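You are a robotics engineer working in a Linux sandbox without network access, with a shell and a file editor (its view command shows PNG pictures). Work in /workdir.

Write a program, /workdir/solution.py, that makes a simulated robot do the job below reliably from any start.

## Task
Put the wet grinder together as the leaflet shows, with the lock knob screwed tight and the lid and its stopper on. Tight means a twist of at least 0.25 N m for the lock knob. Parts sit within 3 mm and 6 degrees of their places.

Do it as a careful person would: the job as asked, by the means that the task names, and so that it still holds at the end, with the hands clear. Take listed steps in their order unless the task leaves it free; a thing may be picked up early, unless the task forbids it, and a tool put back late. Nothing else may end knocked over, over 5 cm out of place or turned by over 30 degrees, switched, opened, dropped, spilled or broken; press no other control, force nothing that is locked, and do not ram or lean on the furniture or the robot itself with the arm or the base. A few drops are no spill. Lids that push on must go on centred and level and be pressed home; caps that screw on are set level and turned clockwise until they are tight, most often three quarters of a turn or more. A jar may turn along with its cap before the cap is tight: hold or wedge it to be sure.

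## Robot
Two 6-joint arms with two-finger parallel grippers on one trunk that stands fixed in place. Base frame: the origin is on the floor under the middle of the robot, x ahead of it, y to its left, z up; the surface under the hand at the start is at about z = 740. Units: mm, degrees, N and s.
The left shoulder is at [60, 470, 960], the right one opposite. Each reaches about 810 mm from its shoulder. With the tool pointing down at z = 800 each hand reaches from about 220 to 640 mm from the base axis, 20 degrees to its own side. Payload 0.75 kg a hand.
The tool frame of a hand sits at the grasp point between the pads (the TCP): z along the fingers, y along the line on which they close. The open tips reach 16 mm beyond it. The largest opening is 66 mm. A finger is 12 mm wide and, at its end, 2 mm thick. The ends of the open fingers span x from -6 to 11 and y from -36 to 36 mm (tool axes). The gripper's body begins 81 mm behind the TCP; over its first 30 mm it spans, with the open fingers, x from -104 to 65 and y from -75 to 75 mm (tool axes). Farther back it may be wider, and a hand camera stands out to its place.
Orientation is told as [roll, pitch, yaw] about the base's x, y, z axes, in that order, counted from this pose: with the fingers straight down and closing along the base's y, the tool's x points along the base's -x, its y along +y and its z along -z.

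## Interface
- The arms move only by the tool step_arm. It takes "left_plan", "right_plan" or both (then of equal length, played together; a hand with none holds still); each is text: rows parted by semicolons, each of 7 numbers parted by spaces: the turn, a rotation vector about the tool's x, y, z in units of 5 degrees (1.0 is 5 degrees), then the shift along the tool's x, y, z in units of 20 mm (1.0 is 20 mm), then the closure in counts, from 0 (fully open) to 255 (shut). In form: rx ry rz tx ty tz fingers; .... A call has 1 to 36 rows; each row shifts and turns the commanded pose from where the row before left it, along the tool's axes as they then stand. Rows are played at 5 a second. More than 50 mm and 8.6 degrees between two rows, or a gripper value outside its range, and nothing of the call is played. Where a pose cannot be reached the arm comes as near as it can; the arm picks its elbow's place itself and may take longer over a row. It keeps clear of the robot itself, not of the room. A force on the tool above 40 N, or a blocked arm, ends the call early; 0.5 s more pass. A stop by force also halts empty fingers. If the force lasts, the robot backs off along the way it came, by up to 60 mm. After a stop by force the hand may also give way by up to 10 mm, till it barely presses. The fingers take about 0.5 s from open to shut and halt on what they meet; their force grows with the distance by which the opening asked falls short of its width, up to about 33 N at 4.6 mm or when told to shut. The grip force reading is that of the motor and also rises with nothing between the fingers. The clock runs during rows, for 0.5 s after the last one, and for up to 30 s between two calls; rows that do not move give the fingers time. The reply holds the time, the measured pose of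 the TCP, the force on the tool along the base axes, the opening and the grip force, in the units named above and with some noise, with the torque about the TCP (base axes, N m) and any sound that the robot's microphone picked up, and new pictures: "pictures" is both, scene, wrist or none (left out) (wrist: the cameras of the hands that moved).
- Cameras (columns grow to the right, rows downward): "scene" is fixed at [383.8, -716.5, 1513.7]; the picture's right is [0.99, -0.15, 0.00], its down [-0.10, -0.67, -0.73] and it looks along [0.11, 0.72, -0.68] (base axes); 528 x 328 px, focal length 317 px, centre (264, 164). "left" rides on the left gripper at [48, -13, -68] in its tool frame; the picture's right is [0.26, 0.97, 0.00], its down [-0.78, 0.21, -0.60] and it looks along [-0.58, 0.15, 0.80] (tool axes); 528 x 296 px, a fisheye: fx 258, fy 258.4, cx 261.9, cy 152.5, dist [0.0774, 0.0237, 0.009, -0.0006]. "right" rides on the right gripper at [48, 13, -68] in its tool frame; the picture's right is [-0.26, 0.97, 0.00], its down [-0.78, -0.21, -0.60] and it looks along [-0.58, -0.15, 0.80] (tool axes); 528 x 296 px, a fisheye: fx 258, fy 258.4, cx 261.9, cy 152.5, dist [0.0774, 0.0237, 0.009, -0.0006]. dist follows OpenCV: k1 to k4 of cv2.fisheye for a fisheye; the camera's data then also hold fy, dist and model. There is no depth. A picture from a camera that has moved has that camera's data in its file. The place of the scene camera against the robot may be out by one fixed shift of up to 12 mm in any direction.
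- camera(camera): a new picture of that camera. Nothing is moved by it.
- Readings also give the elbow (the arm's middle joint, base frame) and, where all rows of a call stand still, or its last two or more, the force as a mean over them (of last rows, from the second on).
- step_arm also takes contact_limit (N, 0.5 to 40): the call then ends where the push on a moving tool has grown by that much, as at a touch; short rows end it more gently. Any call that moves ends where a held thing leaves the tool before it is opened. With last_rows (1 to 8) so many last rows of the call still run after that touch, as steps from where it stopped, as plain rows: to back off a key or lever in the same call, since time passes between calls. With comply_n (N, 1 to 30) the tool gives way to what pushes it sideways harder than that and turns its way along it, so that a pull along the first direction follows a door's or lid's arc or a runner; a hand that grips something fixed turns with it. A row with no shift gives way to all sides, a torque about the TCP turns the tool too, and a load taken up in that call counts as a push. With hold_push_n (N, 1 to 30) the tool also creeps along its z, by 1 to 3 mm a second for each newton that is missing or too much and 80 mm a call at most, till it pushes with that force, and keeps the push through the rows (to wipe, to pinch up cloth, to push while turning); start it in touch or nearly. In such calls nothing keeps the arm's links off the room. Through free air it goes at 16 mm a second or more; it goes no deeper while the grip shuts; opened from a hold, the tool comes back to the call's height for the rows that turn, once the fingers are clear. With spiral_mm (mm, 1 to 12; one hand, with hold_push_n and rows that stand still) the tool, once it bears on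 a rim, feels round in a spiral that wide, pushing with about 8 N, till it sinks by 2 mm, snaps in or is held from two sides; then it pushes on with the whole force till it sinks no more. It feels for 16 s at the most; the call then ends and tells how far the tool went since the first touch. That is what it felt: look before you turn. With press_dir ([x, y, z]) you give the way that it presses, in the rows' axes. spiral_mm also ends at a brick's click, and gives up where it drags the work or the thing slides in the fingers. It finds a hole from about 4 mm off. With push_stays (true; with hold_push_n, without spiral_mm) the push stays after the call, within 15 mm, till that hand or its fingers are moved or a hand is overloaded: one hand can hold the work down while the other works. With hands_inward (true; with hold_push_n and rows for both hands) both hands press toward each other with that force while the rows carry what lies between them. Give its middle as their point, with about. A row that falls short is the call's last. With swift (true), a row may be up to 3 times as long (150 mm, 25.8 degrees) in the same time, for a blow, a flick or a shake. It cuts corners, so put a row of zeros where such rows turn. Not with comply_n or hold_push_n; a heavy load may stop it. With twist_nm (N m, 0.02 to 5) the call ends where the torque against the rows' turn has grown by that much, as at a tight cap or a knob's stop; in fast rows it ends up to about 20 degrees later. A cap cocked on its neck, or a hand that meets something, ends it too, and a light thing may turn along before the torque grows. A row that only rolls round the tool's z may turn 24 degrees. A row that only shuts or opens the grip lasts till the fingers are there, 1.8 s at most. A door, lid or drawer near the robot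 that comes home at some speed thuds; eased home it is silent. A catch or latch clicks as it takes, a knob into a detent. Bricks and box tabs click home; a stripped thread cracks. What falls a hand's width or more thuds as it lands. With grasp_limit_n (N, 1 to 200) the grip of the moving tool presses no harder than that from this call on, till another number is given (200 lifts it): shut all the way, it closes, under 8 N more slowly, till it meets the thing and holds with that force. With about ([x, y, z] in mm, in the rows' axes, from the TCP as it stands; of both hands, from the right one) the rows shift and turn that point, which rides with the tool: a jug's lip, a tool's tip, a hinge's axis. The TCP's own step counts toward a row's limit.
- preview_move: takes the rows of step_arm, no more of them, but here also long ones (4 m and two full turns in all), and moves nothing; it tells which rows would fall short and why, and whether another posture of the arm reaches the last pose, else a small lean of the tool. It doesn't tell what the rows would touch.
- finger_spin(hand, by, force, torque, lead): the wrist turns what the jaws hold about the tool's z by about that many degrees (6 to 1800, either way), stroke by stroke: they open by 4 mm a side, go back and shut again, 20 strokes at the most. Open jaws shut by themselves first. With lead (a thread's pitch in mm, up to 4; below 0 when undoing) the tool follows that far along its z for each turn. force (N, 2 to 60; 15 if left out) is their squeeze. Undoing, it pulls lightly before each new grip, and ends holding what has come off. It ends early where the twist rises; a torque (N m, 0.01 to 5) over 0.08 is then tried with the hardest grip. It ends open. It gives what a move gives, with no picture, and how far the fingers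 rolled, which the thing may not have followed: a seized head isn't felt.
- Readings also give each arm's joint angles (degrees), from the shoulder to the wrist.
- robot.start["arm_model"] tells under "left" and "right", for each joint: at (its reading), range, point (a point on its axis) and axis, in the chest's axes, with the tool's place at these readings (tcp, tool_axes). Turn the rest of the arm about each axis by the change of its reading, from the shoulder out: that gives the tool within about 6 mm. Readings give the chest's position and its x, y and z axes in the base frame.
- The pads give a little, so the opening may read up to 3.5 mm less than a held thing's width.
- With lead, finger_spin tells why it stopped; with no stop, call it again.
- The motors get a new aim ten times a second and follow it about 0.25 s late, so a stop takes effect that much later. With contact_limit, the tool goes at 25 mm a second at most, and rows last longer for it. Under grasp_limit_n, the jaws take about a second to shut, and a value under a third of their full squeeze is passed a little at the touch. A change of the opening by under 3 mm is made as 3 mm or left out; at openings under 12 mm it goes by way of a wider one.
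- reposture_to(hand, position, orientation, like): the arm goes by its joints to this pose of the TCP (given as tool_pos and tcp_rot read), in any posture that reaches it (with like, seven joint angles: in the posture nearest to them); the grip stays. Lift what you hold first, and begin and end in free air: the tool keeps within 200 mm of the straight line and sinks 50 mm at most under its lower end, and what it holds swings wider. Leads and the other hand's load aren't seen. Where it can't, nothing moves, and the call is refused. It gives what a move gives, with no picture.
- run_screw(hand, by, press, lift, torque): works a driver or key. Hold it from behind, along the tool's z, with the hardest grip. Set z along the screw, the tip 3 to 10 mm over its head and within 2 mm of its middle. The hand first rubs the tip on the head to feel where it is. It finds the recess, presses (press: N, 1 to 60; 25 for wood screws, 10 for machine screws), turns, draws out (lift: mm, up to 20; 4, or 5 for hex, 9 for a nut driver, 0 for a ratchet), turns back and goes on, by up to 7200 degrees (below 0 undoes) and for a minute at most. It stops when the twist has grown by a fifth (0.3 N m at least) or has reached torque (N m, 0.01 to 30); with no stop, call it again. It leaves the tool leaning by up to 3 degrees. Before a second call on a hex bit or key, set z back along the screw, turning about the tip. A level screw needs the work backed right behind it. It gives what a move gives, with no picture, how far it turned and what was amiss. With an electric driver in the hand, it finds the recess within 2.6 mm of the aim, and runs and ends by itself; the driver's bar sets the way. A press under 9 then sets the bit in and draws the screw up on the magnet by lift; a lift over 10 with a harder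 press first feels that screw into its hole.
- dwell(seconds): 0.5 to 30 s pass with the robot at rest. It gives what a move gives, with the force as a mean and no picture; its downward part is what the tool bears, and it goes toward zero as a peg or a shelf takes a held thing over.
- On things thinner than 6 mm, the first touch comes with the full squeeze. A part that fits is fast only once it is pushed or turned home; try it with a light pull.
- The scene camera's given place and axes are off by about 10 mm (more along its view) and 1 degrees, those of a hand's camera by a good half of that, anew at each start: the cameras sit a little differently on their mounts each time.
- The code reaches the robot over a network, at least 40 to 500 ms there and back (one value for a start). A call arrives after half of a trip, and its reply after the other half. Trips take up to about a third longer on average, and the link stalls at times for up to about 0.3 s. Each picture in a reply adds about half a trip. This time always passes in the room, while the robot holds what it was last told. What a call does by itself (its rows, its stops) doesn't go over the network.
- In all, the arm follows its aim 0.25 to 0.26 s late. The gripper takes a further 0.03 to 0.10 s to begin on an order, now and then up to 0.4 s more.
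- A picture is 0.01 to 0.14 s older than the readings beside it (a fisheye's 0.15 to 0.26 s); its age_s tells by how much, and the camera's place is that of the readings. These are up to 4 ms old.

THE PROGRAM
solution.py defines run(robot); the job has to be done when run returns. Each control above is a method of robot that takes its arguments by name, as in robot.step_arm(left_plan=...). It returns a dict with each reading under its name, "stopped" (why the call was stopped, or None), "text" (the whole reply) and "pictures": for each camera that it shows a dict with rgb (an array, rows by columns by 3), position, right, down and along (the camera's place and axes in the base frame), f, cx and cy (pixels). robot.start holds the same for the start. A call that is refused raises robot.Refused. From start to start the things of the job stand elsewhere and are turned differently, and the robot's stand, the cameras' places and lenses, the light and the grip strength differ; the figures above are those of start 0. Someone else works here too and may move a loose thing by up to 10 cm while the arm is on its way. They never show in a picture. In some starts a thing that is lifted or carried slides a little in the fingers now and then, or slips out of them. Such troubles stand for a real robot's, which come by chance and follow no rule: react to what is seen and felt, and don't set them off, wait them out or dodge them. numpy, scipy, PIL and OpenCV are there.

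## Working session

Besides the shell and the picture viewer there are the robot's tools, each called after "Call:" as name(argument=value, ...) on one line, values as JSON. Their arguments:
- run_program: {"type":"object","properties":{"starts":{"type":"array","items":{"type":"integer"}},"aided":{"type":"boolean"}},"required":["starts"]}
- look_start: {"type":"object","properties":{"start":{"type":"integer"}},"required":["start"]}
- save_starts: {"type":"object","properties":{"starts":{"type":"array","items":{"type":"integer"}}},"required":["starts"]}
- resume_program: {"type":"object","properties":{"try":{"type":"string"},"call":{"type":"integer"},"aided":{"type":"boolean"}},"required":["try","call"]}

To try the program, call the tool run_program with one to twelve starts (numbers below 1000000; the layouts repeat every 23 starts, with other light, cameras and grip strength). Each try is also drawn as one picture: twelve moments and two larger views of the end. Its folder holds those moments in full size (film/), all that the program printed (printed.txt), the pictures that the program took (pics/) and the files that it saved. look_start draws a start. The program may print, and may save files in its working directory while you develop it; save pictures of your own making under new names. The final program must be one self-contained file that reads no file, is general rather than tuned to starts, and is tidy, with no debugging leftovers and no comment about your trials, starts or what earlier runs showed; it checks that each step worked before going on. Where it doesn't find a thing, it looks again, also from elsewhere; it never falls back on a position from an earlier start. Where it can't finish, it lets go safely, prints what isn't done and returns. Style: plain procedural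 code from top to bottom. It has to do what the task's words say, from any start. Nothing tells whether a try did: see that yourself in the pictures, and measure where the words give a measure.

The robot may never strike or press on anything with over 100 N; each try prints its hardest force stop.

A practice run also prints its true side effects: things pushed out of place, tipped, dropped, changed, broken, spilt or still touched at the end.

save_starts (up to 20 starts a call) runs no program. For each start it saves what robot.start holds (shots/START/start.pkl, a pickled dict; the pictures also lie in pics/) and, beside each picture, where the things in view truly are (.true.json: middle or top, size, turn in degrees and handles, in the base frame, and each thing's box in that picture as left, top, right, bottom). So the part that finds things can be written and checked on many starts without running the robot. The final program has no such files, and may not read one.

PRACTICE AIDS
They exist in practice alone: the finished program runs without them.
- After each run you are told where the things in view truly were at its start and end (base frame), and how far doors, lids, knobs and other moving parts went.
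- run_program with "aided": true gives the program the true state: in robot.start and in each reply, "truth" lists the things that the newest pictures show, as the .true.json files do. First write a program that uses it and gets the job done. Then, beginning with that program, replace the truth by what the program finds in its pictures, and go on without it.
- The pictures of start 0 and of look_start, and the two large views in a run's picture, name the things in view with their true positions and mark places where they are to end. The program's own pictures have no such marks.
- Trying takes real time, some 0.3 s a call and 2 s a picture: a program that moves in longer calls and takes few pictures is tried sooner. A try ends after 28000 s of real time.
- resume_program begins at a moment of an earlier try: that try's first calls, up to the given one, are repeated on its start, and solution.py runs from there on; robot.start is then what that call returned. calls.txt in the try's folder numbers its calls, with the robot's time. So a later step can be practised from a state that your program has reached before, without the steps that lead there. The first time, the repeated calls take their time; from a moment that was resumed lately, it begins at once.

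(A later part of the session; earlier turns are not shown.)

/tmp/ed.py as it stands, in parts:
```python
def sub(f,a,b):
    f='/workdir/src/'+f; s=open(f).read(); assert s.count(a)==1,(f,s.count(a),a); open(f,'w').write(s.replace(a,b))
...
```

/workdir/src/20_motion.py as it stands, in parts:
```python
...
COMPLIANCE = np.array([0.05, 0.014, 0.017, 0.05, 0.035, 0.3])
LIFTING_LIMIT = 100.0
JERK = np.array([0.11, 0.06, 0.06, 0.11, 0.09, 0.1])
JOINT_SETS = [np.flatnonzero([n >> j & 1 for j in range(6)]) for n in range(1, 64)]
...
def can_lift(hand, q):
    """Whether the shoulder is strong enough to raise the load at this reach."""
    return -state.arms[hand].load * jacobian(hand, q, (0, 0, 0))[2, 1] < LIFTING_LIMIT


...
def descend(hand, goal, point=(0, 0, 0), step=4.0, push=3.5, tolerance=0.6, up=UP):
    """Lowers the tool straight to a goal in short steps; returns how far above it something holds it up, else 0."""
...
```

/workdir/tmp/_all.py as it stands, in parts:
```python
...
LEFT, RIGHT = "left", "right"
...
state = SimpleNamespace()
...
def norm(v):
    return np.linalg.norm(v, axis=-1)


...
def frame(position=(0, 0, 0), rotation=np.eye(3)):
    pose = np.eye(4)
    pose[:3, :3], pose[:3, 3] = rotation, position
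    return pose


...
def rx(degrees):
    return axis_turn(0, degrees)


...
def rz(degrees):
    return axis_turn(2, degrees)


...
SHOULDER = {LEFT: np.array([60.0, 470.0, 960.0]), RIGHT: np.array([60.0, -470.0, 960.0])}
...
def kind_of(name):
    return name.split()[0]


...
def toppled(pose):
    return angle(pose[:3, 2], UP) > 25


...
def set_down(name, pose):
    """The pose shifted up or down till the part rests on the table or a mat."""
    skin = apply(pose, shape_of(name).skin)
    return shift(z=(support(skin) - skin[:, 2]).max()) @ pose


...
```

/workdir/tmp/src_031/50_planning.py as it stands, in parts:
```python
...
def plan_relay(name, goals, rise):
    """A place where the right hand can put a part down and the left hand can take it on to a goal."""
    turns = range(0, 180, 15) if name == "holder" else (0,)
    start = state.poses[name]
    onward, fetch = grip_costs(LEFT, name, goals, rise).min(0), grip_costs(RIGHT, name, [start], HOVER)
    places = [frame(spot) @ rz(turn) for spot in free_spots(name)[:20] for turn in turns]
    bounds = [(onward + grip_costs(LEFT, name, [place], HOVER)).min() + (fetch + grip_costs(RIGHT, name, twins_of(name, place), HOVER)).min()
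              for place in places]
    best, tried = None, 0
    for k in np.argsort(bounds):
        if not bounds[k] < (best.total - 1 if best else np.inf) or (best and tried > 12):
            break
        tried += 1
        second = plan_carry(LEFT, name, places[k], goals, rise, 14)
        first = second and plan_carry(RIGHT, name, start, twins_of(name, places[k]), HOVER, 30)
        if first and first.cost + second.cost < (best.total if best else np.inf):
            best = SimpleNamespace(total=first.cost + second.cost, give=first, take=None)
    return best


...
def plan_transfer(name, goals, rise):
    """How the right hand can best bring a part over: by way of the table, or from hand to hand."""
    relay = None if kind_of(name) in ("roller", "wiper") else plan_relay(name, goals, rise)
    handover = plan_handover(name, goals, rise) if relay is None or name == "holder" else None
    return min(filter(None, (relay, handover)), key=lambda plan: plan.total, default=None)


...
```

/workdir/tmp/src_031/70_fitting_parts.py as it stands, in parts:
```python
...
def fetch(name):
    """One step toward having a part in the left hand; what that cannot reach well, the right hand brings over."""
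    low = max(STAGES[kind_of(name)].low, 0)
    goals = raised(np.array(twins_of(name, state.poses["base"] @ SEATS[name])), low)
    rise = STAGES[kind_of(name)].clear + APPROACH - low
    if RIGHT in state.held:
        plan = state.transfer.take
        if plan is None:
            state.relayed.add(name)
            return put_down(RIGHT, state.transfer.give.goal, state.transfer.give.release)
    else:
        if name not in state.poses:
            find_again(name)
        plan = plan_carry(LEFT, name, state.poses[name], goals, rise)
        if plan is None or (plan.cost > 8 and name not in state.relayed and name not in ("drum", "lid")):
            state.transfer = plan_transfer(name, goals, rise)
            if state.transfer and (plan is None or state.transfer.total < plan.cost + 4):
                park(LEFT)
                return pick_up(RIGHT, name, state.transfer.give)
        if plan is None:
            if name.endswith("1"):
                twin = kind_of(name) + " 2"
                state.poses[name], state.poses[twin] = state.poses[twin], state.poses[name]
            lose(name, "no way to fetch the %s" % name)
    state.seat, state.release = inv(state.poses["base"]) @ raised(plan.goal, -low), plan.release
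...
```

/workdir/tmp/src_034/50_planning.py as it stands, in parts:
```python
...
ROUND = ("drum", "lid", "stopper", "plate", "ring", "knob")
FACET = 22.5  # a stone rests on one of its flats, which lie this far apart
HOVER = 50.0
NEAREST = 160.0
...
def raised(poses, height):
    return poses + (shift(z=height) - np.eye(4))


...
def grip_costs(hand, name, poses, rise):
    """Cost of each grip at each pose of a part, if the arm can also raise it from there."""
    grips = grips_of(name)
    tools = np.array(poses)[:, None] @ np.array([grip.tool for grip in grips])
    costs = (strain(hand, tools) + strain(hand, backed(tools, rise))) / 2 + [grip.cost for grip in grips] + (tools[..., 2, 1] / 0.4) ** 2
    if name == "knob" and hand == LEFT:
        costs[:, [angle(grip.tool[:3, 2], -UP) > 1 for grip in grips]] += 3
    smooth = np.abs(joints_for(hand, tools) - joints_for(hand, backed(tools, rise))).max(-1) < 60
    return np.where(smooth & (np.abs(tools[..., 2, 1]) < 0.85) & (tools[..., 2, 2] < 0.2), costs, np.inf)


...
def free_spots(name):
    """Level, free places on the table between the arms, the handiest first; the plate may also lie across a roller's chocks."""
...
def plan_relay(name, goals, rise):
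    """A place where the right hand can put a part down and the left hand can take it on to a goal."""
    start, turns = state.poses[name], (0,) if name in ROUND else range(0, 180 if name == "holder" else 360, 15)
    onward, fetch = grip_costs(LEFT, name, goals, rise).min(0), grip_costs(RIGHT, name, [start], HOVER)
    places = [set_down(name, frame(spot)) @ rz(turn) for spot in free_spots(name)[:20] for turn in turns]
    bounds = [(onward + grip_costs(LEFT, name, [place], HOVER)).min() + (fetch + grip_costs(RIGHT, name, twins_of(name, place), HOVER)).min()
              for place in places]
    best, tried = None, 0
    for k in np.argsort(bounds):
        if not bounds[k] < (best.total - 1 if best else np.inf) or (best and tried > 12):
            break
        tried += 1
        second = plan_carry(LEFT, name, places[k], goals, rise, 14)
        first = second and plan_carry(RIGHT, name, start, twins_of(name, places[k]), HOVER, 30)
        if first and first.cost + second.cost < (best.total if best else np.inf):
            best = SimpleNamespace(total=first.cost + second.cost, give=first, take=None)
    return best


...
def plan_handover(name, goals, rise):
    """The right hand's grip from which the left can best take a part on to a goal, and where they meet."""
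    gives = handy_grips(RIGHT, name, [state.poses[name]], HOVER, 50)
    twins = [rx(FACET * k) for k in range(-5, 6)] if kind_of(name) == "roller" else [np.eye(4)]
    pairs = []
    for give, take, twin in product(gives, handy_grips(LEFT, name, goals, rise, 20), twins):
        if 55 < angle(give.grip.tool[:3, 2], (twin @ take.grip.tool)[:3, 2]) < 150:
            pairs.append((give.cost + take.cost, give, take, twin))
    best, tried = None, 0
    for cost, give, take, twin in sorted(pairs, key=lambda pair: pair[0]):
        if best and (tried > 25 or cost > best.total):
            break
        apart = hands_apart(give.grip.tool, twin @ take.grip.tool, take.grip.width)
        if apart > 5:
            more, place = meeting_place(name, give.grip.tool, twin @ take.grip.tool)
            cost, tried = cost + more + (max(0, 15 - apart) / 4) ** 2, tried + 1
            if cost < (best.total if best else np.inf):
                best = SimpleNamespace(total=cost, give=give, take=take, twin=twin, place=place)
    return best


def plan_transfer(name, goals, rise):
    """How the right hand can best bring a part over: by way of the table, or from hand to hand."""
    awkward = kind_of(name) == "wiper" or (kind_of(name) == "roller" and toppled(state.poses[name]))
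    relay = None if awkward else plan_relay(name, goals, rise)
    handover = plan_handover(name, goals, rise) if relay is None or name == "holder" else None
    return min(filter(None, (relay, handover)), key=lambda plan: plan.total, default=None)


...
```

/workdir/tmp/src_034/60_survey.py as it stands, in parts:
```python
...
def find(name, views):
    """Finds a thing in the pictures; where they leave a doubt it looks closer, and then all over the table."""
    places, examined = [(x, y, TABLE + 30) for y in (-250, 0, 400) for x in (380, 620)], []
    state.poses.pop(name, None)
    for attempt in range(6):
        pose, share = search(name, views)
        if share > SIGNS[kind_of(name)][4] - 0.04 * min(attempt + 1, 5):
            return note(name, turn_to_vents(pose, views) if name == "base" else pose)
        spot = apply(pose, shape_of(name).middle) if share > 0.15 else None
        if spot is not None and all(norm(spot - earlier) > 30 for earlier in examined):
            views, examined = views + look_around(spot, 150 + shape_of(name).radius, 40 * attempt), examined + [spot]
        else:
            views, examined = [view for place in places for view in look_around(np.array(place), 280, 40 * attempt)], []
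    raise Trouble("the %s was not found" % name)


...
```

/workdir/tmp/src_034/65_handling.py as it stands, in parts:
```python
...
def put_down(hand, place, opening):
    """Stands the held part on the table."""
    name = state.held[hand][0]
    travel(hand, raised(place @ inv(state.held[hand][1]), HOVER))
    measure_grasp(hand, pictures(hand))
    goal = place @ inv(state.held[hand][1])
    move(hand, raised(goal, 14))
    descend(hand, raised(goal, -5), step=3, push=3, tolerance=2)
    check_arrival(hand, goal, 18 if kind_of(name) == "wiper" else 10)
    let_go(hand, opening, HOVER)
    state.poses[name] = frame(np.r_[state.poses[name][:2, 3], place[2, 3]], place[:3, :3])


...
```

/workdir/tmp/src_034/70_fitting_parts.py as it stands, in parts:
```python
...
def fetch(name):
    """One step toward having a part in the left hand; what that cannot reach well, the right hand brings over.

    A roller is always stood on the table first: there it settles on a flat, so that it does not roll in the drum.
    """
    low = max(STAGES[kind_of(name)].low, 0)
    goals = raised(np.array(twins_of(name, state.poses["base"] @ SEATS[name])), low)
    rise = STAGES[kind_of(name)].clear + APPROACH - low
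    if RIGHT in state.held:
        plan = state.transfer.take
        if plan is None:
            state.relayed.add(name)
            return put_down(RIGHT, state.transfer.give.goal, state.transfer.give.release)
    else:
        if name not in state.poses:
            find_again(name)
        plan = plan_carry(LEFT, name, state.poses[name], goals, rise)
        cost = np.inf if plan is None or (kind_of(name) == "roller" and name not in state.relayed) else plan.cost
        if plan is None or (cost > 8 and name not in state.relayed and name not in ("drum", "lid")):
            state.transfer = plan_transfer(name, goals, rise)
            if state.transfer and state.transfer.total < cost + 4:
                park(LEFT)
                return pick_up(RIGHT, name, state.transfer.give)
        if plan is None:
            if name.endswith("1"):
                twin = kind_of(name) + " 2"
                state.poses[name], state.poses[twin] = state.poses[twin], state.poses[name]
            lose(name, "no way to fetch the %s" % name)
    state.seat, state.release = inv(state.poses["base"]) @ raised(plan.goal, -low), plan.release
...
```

```bash
cd /workdir; cat > /tmp/e4.py <<'E'
exec(open('/tmp/ed.py').read())
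sub('50_planning.py','''    start, turns = state.poses[name], (0,) if name in ROUND else range(0, 180 if name == "holder" else 360, 15)
''','''    start, turns = state.poses[name], range(0, 180, 15) if name == "holder" else (0,)
''')
sub('50_planning.py','''set_down(name, frame(spot)) @ rz(turn) for spot in free_spots(name)[:20]''','''frame(spot) @ rz(turn) for spot in free_spots(name)[:20]''')
sub('50_planning.py','''[rx(FACET * k) for k in range(-5, 6)]''','''[rx(turn) for turn in FLATS]''')
sub('50_planning.py','''FACET = 22.5  # a stone rests on one of its flats, which lie this far apart\n''','''FLATS = 22.5 * np.arange(-5, 6) - 5.25  # turns from a stone's rest in its chocks that bring a flat down, so that it won't roll\n''')
sub('50_planning.py','''    awkward = kind_of(name) == "wiper" or (kind_of(name) == "roller" and toppled(state.poses[name]))
    relay = None if awkward else plan_relay(name, goals, rise)''','''    relay = None if kind_of(name) in ("roller", "wiper") else plan_relay(name, goals, rise)''')
sub('50_planning.py','''    if name == "knob" and hand == LEFT:''','''    if kind_of(name) == "roller":
        costs += (np.maximum(0, norm((tools[..., :3, 3] - SHOULDER[hand])[..., :2]) - 590) / 12) ** 2
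    if name == "knob" and hand == LEFT:''')
sub('70_fitting_parts.py','''        cost = np.inf if plan is None or (kind_of(name) == "roller" and name not in state.relayed) else plan.cost
        if plan is None or (cost > 8 and name not in state.relayed and name not in ("drum", "lid")):
            state.transfer = plan_transfer(name, goals, rise)
            if state.transfer and state.transfer.total < cost + 4:''','''        if plan is None or (plan.cost > 8 and name not in state.relayed and name not in ("drum", "lid")):
            state.transfer = plan_transfer(name, goals, rise)
            if state.transfer and (plan is None or state.transfer.total < plan.cost + 4):''')
sub('70_fitting_parts.py','''brings over.

    A roller is always stood on the table first: there it settles on a flat, so that it does not roll in the drum.
    """''','''brings over."""''')
sub('20_motion.py','LIFTING_LIMIT = 100.0\n','ARM_WEIGHT, LIFTING_LIMIT = 14.0, 200.0\n')
sub('20_motion.py','return -state.arms[hand].load * jacobian','return -(ARM_WEIGHT + state.arms[hand].load) * jacobian')
sub('65_handling.py','''    """Stands the held part on the table."""''','''    """Stands the held part on the table; a roller is let go just above it, as it would roll out from under a push."""''')
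sub('65_handling.py','''descend(hand, raised(goal, -5), step=3''','''descend(hand, raised(goal, 1.5 if kind_of(name) == "roller" else -5), step=3''')
sub('60_survey.py','''SIGNS[kind_of(name)][4] - 0.04 * min(attempt + 1, 5):''','''SIGNS[kind_of(name)][4] * (0.9 - 0.06 * attempt):''')
E
python3 /tmp/e4.py; export OMP_NUM_THREADS=1; (python3 /tmp/t_plan.py roller 0 1 2 3 4 5 6 7 8 9 10 > tmp/p1.txt 2>&1 &); python3 /tmp/t_plan.py roller 11 12 13 14 15 16 17 18 19 20 21 > tmp/p2.txt 2>&1; sleep 5; cat tmp/p1.txt tmp/p2.txt | sed 's/d [0-9]*->//' | tr -s ' ' | tr '\n' ';'; for s in 64 54 48 62; do echo; echo == $s; grep "Trouble\|error\|too high\|stopped" runs/034_start$s/printed.txt | cut -c1-70 | sed 's/views.*//; s/error//' | tr -s ' ' | head -24 | tr '\n' ' '; done
```

```text
S 0 496 rol h3 rol h3 1s;S 1 499 rol h3 rol h4 1s;S 2 499 rol h2 rol h4 2s;S 3 498 rol h3 rol h3 1s;S 4 499 rol h3 rol h3 1s;S 5 493 rol h3 rol h3 1s;S 6 495 rol h3 rol h2 2s;S 7 499 rol h3 rol h3 1s;S 8 498 rol h4 rol h3 1s;S 9 491 rol h3 rol h3 1s;S 10 491 rol h3 rol h4 1s;S 11 496 rol h3 rol h4 1s;S 12 495 rol h3 rol h4 2s;S 13 499 rol h3 rol h3 2s;S 14 492 rol h3 rol h3 1s;S 15 491 rol h3 rol h3 1s;S 16 500 rol h2 rol h4 2s;S 17 491 rol h4 rol h2 1s;S 18 491 rol h3 rol h3 2s;S 19 495 rol h2 rol h4 1s;S 20 492 rol h3 rol h3 1s;S 21 512 rol h3 rol h3 2s;
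== 64
 [1.34 0. 1.56]   [ 0.75 -1.98 -0.96]  Trouble: the left hand did not get hold of the roller 1. Trouble: the roller 1 is not where it was.  [386] stopped: stopped in row 4 (left hand): the force on the tool  Trouble: the left arm was stopped on its way.  [0.46 0.28 0.48]  Trouble: the roller 2 is not where it was.  [ 1.04 -0.44 0.83]   [ 3.82 -1.16 -2.23]   [ 0.48 -0.7 -1.23]   [ 2.16 -0.95 -0.3 ]   [ 1.22 -1.11 -0.56]  Trouble: the knob is not where it was.  [ 0.44 -1.03 1.68]   [1092] stopped: stopped in row 6 (left hand): the torque grew by th  [ 0.83 0.2 -0.35]   [ 0.92 -0.22 -0.08]  
== 54
 [-0.08 0.17 0.17]   [ 0.94 -0.68 -1.1 ]  Trouble: the roller 1 is not where it was.  [-0.58 0.89 -0.3 ]  Trouble: the roller 2 is not where it was.  [-1.11 0.02 -0.71]   [ 1.07 -0.56 -0.14]   [ 0.28 0.87 -1.05]  Trouble: the plate is not where it was.  [ 0.13 -0.09 -1.41]   [-0.34 -1.64 0.05]   [-1.76 -2.25 1.49]   [1070] stopped: stopped in row 14 (left hand): the torque grew by t  [-0.85 0.65 0.19]   [ 0.42 -0.14 -0.97]  
== 48
 [ 1.07 -0.67 0.14]   [ 1.04 0.3 -1.11]  Trouble: the roller 1 is not where it was.  [0. 0. 0.]  Trouble: the roller 2 is not where it was.  [1.34 0.02 0.22]   [ 0.18 0.23 -1.56]   [ 0.47 0.55 -2.18]   [ 0.99 -0.44 -0.27]   [ 0.3 -0.73 3.2 ]   [ 1.96 2.43 -1.51]   [1015] stopped: stopped in row 6 (left hand): the torque grew by th  [-0.63 0.56 0.2 ]   [ 0.72 0.57 -0.6 ]  
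== 62
 [-0.1 -1.08 0.01]   [ 1.02 -0.32 -1.06]  Trouble: the roller 1 is not where it was. Trouble: no free way for the right arm.  [ 0.01 -0.5 -0.24]  Trouble: the roller 2 is not where it was. Trouble: no way to fetch the roller 2. Trouble: the roller 2 is not where it was. Trouble: no way to fetch the roller 2. Trouble: no way to fetch the roller 2. Trouble: no way to fetch the roller 2. Trouble: the roller 2 is not where it was. Trouble: the roller 2 is not where it was. Trouble: the roller 2 is not where it was. 
```

```bash
cd /workdir; ls; wc -l src/*; cat mk.py; cat /tmp/fresh.py; cat src/dev.py
```

```text
build.sh
cal.py
dv.py
errfit.py
geo.py
kba.py
lg.sh
lib0.py
mk.py
pics
runs
sfm.py
shots
solution.py
src
start0
t_cal.py
tmp
tools.py
   183 src/10_kinematics.py
   274 src/20_motion.py
   201 src/25_shapes.py
    63 src/30_camera.py
   138 src/35_calibration.py
   173 src/40_fitting.py
   163 src/45_finding.py
   283 src/50_planning.py
   135 src/55_travel.py
   123 src/60_survey.py
   211 src/65_handling.py
   141 src/70_fitting_parts.py
   195 src/80_job.py
    38 src/dev.py
  2321 total
"mk.py [run tag]: build solution.py with dev hooks; with a run and a checkpoint tag, embed that state for resume_program"
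import sys,glob,pickle,zlib,base64,ast
src=''.join(open(f).read() for f in sorted(glob.glob('/workdir/src/[0-9]*.py')))+open('/workdir/src/dev.py').read()
if len(sys.argv)>2:
    f=open(glob.glob('/workdir/runs/%s/log.pkl'%sys.argv[1])[0],'rb'); ck=None
    while True:
        try: n,k=pickle.load(f)
        except Exception: break
        if n=='checkpoint' and k['tag']==sys.argv[2]: ck=k
    st=ck['state']
    import numpy as np
    for a in st['arms'].values():
        for key,v in (('load',0.0),('bias',np.zeros((2,6))),('anchored',True)):
            if not hasattr(a,key): setattr(a,key,v)
    src+='RESUME=%r\n'%base64.b64encode(zlib.compress(pickle.dumps((ck['n'],st)))).decode(); print('call',ck['n'])
src+=open('/tmp/main.py').read(); ast.parse(src); open('/workdir/solution.py','w').write(src)
def run(robot):
    begin(Spy(robot)); tracing(); work()
import pickle, time, os, sys, base64, zlib, traceback
np.set_printoptions(precision=2, suppress=True, linewidth=200)
T0=time.time()
def dlog(name, **kw):
    with open('log.pkl','ab') as f: pickle.dump((name, kw), f)
def snapshot():
    return {k:v for k,v in vars(state).items() if k not in ('robot','shapes','grips')}
def pp(T): return np.r_[T[:3,3],heading(T[:2,0]),angle(T[:3,2],UP)].round(1)
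class Spy:
    def __init__(s, robot): s.r=robot; s.start=robot.start; s.Refused=robot.Refused; s.n=0; s.last=robot.start; dlog('start',reply=robot.start)
    def __getattr__(s, k):
        f=getattr(s.r,k)
        def g(**kw):
            r=f(**kw); s.n+=1; s.last=r
            dlog(k, n=s.n, args=kw, reply=dict(r), aims={h:a.aim.copy() for h,a in state.arms.items() if hasattr(a,'aim')}, state=snapshot() if r.get('pictures') else None)
            if r.get('stopped'): print('   [%d] stopped: %s'%(s.n,r['stopped']))
            for l in r['text'].split('\n'):
                if 'sound' in l or 'fell short' in l or 'heard' in l: print('   [%d]'%s.n,l[:200])
            return r
        return g
def checkpoint(tag):
    dlog('checkpoint',tag=tag,n=state.robot.n,state=snapshot(),reply={}); print('== %s: call %d t %.0f cpu %.0f wall %.0f'%(tag,state.robot.n,state.robot.last.get('t',0),time.process_time(),time.time()-T0),flush=True)
def restore(robot):
    robot=Spy(robot); state.robot,state.shapes,state.grips=robot,make_shapes(),{}
    n,s=pickle.loads(zlib.decompress(base64.b64decode(RESUME))); state.redone=[]; vars(state).update(s); robot.n=n; take_readings(robot.start); return robot
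def traced(name,fmt):
    f=globals()[name]
    def g(*a,**k):
        r=f(*a,**k); t=fmt(r,*a,**k)
        if t: print('   [%d] %s %s'%(state.robot.n,name,t),flush=True)
        return r
    globals()[name]=g
def tracing():
    traced('search',lambda r,n,v:len(v)!=26 and '%s %s %.2f'%(n,pp(r[0]),r[1]))
    traced('fit',lambda r,n,p,v,s,c=None,**k: sys._getframe(2).f_code.co_name not in ('search','refine','<genexpr>','<listcomp>','find_jaws') and '%s in %s by %s: %.2f d %s'%(n,sys._getframe(2).f_code.co_name,''.join(x.hand[0] for x in v),r[1],np.r_[apply(r[0],shape_of(n).middle)-apply(p,shape_of(n).middle),untwist(r[0]@inv(p))[3:]].round(1)))
    traced('close_on',lambda r,h,n,g:'%s %s opening %.1f'%(h,n,state.arms[h].opening))
    traced('plan_drag',lambda r:'%s from %s'%(r,pp(state.poses['base'])))
    traced('draw_base',lambda r,s:'%s'%pp(state.poses['base']))
```

```bash
cd /workdir; cat src/80_job.py; cat src/70_fitting_parts.py
```

```text
# ---------------------------------------------------------------- the lock knob

STROKE = 140.0
PITCH = 1.25
TWIST = 0.5  # N m at the wrist, whose own friction takes about 0.13 of it


def roll_wrist(to, pace, **options):
    """Rolls the left wrist to an angle; lower angles are clockwise from above."""
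    arm = state.arms[LEFT]
    aims = np.linspace(arm.aim, np.r_[arm.aim[:5], to], int(abs(to - arm.aim[5]) / pace) + 2)[1:]
    stopped = play({LEFT: aims}, **options)["stopped"]
    if stopped:
        anchor(LEFT)
    return stopped


def over_knob(height):
    return pointing(state.poses["knob"][:3, 3] + (0, 0, 24 + height), heading(tool_pose(LEFT)[:3, 1]) - 90, 0)


def regrip_knob():
    """Rolls the open left hand back and takes hold of the knob on the stud."""
    miss = offset(LEFT, over_knob(0), (0, 0, 0))
    if norm(miss[:3]) > 6 or norm(miss[3:]) > 6:
        set_grip(LEFT, OPEN)
        if abs(miss[2]) < 25:
            move(LEFT, raised(tool_pose(LEFT), 35), 0.4)
        place = over_knob(30)[:3, 3]
        travel(LEFT, pointing(place, bearing(LEFT, place), 0))
        pose, share = fit("knob", state.poses["knob"], pictures(LEFT), (4, 4, 2, 0.7, 0.7, 30))
        if share < 0.12:
            del state.mounted["knob"]
            lose("knob", "the knob has left the stud")
        state.poses["knob"] = pose
        move(LEFT, over_knob(0), 0.3)
    if roll_wrist(STROKE, 22):
        raise Trouble("the left wrist could not roll back")
    pose, share = fit("knob", state.poses["knob"], pictures(LEFT), (2, 2, 1, 0.3, 0.3, 10))
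    if share > 0.2:
        state.poses["knob"] = pose
    settle(LEFT, over_knob(0), tolerance=(1.2, 1.2, 1.5), tries=4)
    close_on(LEFT, "knob", grips_of("knob")[0])


def tighten():
    """Leans the wrist clockwise by small steps; tells whether the knob has taken the full twist."""
    arm = state.arms[LEFT]
    for _ in range(12):
        step = np.clip(5 * (TWIST + 0.05 - arm.torque[2]), 0.6, 2.2)
        play({LEFT: [arm.aim - (0, 0, 0, 0, 0, step)] * 2})
        print("      q6 %.1f lag %.1f torque %.2f" % (arm.q[5], arm.q[5] - arm.aim[5], arm.torque[2]))
        if arm.torque[2] >= TWIST:
            return True
    return False


def screw_down():
    """Turns the knob on the stud clockwise, stroke by stroke, till it is tight."""
    arm, seat = state.arms[LEFT], state.poses["base"] @ state.mounted["knob"]
    park(RIGHT)
    for _ in range(18):
        if arm.grip != SHUT:
            regrip_knob()
        start, height = arm.q[5], (state.poses["knob"] - seat)[2, 3]
        if height > 5 and push_of(LEFT) < 2:
            step_toward(LEFT, raised(tool_pose(LEFT), -2), (0, 0, 0), (1.5, 1.5, 0.7))
        stopped = start > 10 - STROKE and roll_wrist(-STROKE, 10, twist_nm=0.35)
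        tight = (stopped or arm.torque[2] > 0.35) and arm.opening > 30 and tighten()
        print("   [%d] knob %.1f high, turned %.0f, push %.1f torque %.2f" % (state.robot.n, height, start - arm.q[5], push_of(LEFT), arm.torque[2]))
        state.poses["knob"] = shift(z=PITCH * (arm.q[5] - start) / 360) @ state.poses["knob"] @ rz(arm.q[5] - start)
        open_to(LEFT, 56)
        if tight:
            move(LEFT, raised(tool_pose(LEFT), HOVER), 0.4)
            if height > 7:
                raise Trouble("the knob jams too high up")
            return
    raise Trouble("the knob does not get tight")


# ---------------------------------------------------------------- the job

def check_seat(name):
    """Looks whether a part sits in its place; a roller's stone shows against the drum's only if it hangs too high."""
    seat, slotted = state.poses["base"] @ state.mounted[name], kind_of(name) in ("roller", "wiper")
    lean = 0.5 if slotted else 1.5
    pose, share = fit(name, raised(seat, 5), pictures(LEFT), (2.5, 2.5, 6, lean, lean, 2))
    if share > 0.25 and (pose - seat)[2, 3] > (7 if slotted else 3.5 + 0.7 * state.redone.count(name)):
        del state.mounted[name]
        state.poses[name] = pose
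        state.redone.append(name)
        raise Trouble("the %s sits too high" % name)
    if share < 0.12 and kind_of(name) != "roller":
        del state.mounted[name]
        lose(name, "the %s is not in its place" % name)


def put_on(name):
    """Puts the part that the left hand holds in its place."""
    goal = line_up(name, state.poses["base"] @ state.seat)
    checkpoint(name + " lined up")
    lower_into_place(name, goal)
    if name in ("lid", "stopper"):
        press(LEFT, 23)
    state.mounted[name] = state.seat
    if name == "knob":
        knob = tool_pose(LEFT) @ state.held[LEFT][1]
        if angle(tool_pose(LEFT)[:3, 2], -UP) > 6:
            let_go(LEFT, state.release, HOVER)
        state.held.clear()
        state.poses[name] = frame(knob[:3, 3]) @ rz(heading(knob[:3, 0]))
    else:
        let_go(LEFT, state.release, HOVER)
        note("base", state.poses["base"])
        check_seat(name)


def mount(name):
    for _ in range(8):
        if "base" in state.lost:
            locate_base()
        if name in state.mounted:
            return screw_down() if name == "knob" else None
        if LEFT in state.held:
            put_on(name)
        else:
            fetch(name)
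    raise Trouble("the %s does not get into the left hand" % name)


def recover():
    """Brings both hands to rest, draws the empty ones back and raises what is held clear of the grinder."""
    for hand in sorted(HANDS, key=lambda hand: hand in state.held):
        steady(hand)
        hold_still(hand, 4)
        if hand in state.held:
            name, grasp = state.held[hand]
            x, y, z = (tool_pose(hand) @ grasp - state.poses["base"] @ SEATS[name])[:3, 3]
            rise = STAGES[kind_of(name)].clear + APPROACH - z if np.hypot(x, y) < 15 else 30
            if 0 < rise and z < 200:
                glide(hand, raised(tool_pose(hand), rise), 0.3)
        elif room(hand, state.arms[hand].q, obstacles(hand)) < MARGIN:
            open_to(hand, state.arms[hand].opening + 8)
            glide(hand, tool_pose(hand) @ shift(z=-40), 0.4)


def persist(step, *arguments):
    """Does a step, going on from wherever a trouble has left it; after the same trouble twice it takes a new grip."""
    troubles = []
    while True:
        try:
            if troubles:
                recover()
                for hand, (name, _) in list(state.held.items()):
                    if troubles.count(troubles[-1]) == 2 and kind_of(name) != "wiper":
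                        park(other(hand))
                        put_aside(hand)
                        state.lost[name] = state.poses.pop(name)[:3, 3]
            return step(*arguments)
        except (Trouble, state.robot.Refused) as trouble:
            print("Trouble: %s." % trouble)
            checkpoint("trouble %d" % state.robot.n)
            troubles.append(str(trouble).translate(dict.fromkeys(b"0123456789")))
            if len(troubles) > 11 or troubles.count(troubles[-1]) > (1 if "not found" in troubles[-1] else 4):
                raise Trouble(trouble) from trouble


def clear_hands():
    """Puts down whatever is still held and takes both hands away from the table."""
    for hand in sorted(HANDS, key=lambda hand: hand in state.held):
        if hand in state.held:
            put_aside(hand)
        park(hand)


def work():
    left = [name for name in SEATS if name not in state.mounted]
    try:
        if "base" not in state.poses:
            persist(take_stock)
            checkpoint("stock")
        if not state.mounted and not state.held:
            persist(bring_base_near)
            checkpoint("base")
        while left:
            persist(mount, left[0])
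            checkpoint(left.pop(0) + " on")
        persist(clear_hands)
        print("DONE")
    except Trouble:
        print("Not done: %s." % ", ".join(left))
        try:
            persist(lambda: (recover(), clear_hands()))
        except Trouble:
            print("The hands could not be cleared.")
# ---------------------------------------------------------------- putting parts in place

SEATS = {  # the parts in their order, with their poses on the base
    "drum": shift(z=138), "holder": shift(z=167), "roller 1": shift(-59, 0, 188), "roller 2": rz(180) @ shift(-59, 0, 188),
    "wiper 1": rz(90) @ shift(18.1, 0, 155), "wiper 2": rz(270) @ shift(18.1, 0, 155), "plate": shift(z=229),
    "ring": shift(z=245), "knob": shift(z=257), "lid": shift(z=226), "stopper": shift(z=303.5),
}


def stage(target, point, clear, catches, low, highest):
    """What a part is lined up with, and its point that goes in; heights over its seat at which it is still clear,
    at which it may catch, down to which it is sent, and up to which it counts as being in."""
    return SimpleNamespace(target=target, point=point, clear=clear, catches=catches, low=low, highest=highest)


STAGES = {
    "drum": stage("post", (0, 0, 0), 131, (131, 90), -5, 6), "holder": stage("post", (0, 0, 45), 102, (57, 45, 16), -4, 4),
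    "roller": stage("holder", (38, 0, 0), 50, (50,), 21, 31), "wiper": stage("holder", (4, 0, 22), 52, (52,), -4, 4),
    "plate": stage("post", (0, 0, 0), 40, (40,), 3, 7), "ring": stage("post", (0, 0, 0), 24, (24,), 3, 7),
    "knob": stage("post", (0, 0, 0), 12, (15,), 3, 10.5), "lid": stage("drum", (0, 0, 0), 55, (8,), -5, 4),
    "stopper": stage("lid", (0, 0, 0), 11, (11,), -4, 4),
}
APPROACH = 25.0


def sharpness(view, point, radius):
    """How well a picture tells a thing's place: fully across the line of sight, along it by the thing's size."""
    way = point - view.pose[:3, 3]
    return np.eye(3) - np.outer(unit(way), unit(way)) * (1 - 0.5 * min(1, radius / norm(way)) ** 2)


def misplacement(name, target, views):
    """How far the held part truly is from where the arm's angles put it, measured against its target."""
    part = tool_pose(LEFT) @ state.held[LEFT][1]
    weights, total, found = 0.01 * np.eye(3), np.zeros(3), 0.0
    for view in views:
        seen, share = fit(name, part, [view], SHIFTS)
        goal, goal_share = fit(target, state.poses[target], [view], SHIFTS)
        found, moved = max(found, goal_share), (goal - state.poses[target])[:3, 3]
        sure = goal_share > (0.25 if norm(moved) < 3.3 and view.hand == RIGHT else 0.4)
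        if share > 0.2 and (sure or view.hand == RIGHT):
            weight = sharpness(view, part[:3, 3], shape_of(name).radius) * (1 if sure else 0.2)
            weights += weight
            total += weight @ ((seen - part)[:3, 3] - moved * sure)
    if found < 0.15:
        state.lost["base"] = state.poses["base"][:3, 3]
        raise Trouble("the %s is not where it was" % target)
    return np.linalg.solve(weights, total)


def watch(name, goal, azimuth):
    """Brings the right camera to where it sees the held part and its target from the side."""
    step = STAGES[kind_of(name)]
    skin = apply(state.poses[step.target], shape_of(step.target).skin)
    part = apply(raised(goal, step.clear + 8), shape_of(name).skin)
    middle = apply(raised(goal, step.clear), (step.point[0], 0, 0))
    points = np.concatenate([cloud[np.argsort(norm(cloud - middle))[:40:2]] for cloud in (skin, part)])
    lowered = joints_for(LEFT, raised(goal, step.low) @ inv(state.held[LEFT][1]))
    things = obstacles(RIGHT) + arm_things(LEFT, lowered, FULL_OPENING)
    sight = line_of_sight(bearing(RIGHT, middle) + azimuth, 0 if name == "drum" else 28)
    travel(RIGHT, *viewpoints(RIGHT, points, sight, 130 + 0.8 * shape_of(name).radius, things))


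def line_up(name, goal):
    """Holds the part over its place and measures with both cameras how far off it truly is."""
    step, grasp = STAGES[kind_of(name)], state.held[LEFT][1]
    travel(LEFT, raised(goal, step.clear + APPROACH) @ inv(grasp))
    descend(LEFT, raised(goal, step.clear + 10) @ inv(grasp), apply(grasp, step.point))
    views = []
    for azimuth in (40, -40):
        watch(name, goal, azimuth)
        views += pictures(RIGHT)
    views += pictures(LEFT)
    measure_grasp(LEFT, views)
    error = misplacement(name, step.target, views)
    print("   error", error, "views %.0f apart" % angle(*[v.pose[:3, 3] - tool_pose(LEFT)[:3, 3] for v in views[:2]]))
    return frame(-error) @ goal


def lower_into_place(name, goal):
    """Lowers the held part; where it catches it is raised a little and tried again, feeling round for the way in."""
    step, grasp = STAGES[kind_of(name)], state.held[LEFT][1]

    def tool_at(height, aside=(0, 0)):
        return shift(*aside, height) @ goal @ inv(grasp), apply(grasp, step.point)

    for catch in step.catches:
        under = max(catch - 6, step.low)
        descend(LEFT, *tool_at(catch + 5), step=5, push=6, tolerance=0.8)
        for aside in np.r_[np.zeros((2, 2)), circle(1.5, 5), circle(2.8, 7)]:
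            settle(LEFT, *tool_at(catch + 3, aside), (0.45, 0.45, 2))
            miss = offset(LEFT, *tool_at(catch + 3, aside))
            short = descend(LEFT, *tool_at(under, aside), step=2, tolerance=0.4)
            print("   [%d] at %d aside %s miss %s short %.1f push %.1f" % (state.robot.n, catch, aside, miss.round(1), short, push_of(LEFT)))
            if not short or short + under < max(catch - 3.5, 2):
                goal = shift(*aside) @ goal
                break
        else:
            raise Trouble("the %s does not go into its place" % name)
    for push in (5, 11):
        height = step.low + descend(LEFT, *tool_at(step.low), push=push, tolerance=0.8)
        print("   [%d] on: height %.1f push %.1f" % (state.robot.n, height, push_of(LEFT)), offset(LEFT, *tool_at(0)))
        if height < step.highest:
            return
    raise Trouble("the %s stays %.0f mm too high" % (name, height))


def fetch(name):
    """One step toward having a part in the left hand; what that cannot reach well, the right hand brings over."""
    low = max(STAGES[kind_of(name)].low, 0)
    goals = raised(np.array(twins_of(name, state.poses["base"] @ SEATS[name])), low)
    rise = STAGES[kind_of(name)].clear + APPROACH - low
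    if RIGHT in state.held:
        plan = state.transfer.take
        if plan is None:
            state.relayed.add(name)
            return put_down(RIGHT, state.transfer.give.goal, state.transfer.give.release)
    else:
        if name not in state.poses:
            find_again(name)
        plan = plan_carry(LEFT, name, state.poses[name], goals, rise)
        if plan is None or (plan.cost > 8 and name not in state.relayed and name not in ("drum", "lid")):
            state.transfer = plan_transfer(name, goals, rise)
            if state.transfer and (plan is None or state.transfer.total < plan.cost + 4):
                park(LEFT)
                return pick_up(RIGHT, name, state.transfer.give)
        if plan is None:
            if name.endswith("1"):
                twin = kind_of(name) + " 2"
                state.poses[name], state.poses[twin] = state.poses[twin], state.poses[name]
            lose(name, "no way to fetch the %s" % name)
    state.seat, state.release = inv(state.poses["base"]) @ raised(plan.goal, -low), plan.release
    if RIGHT in state.held:
        hand_over(name, state.transfer)
        park(RIGHT)
    else:
        park(RIGHT)
        pick_up(LEFT, name, plan)
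    checkpoint(name + " held")
```

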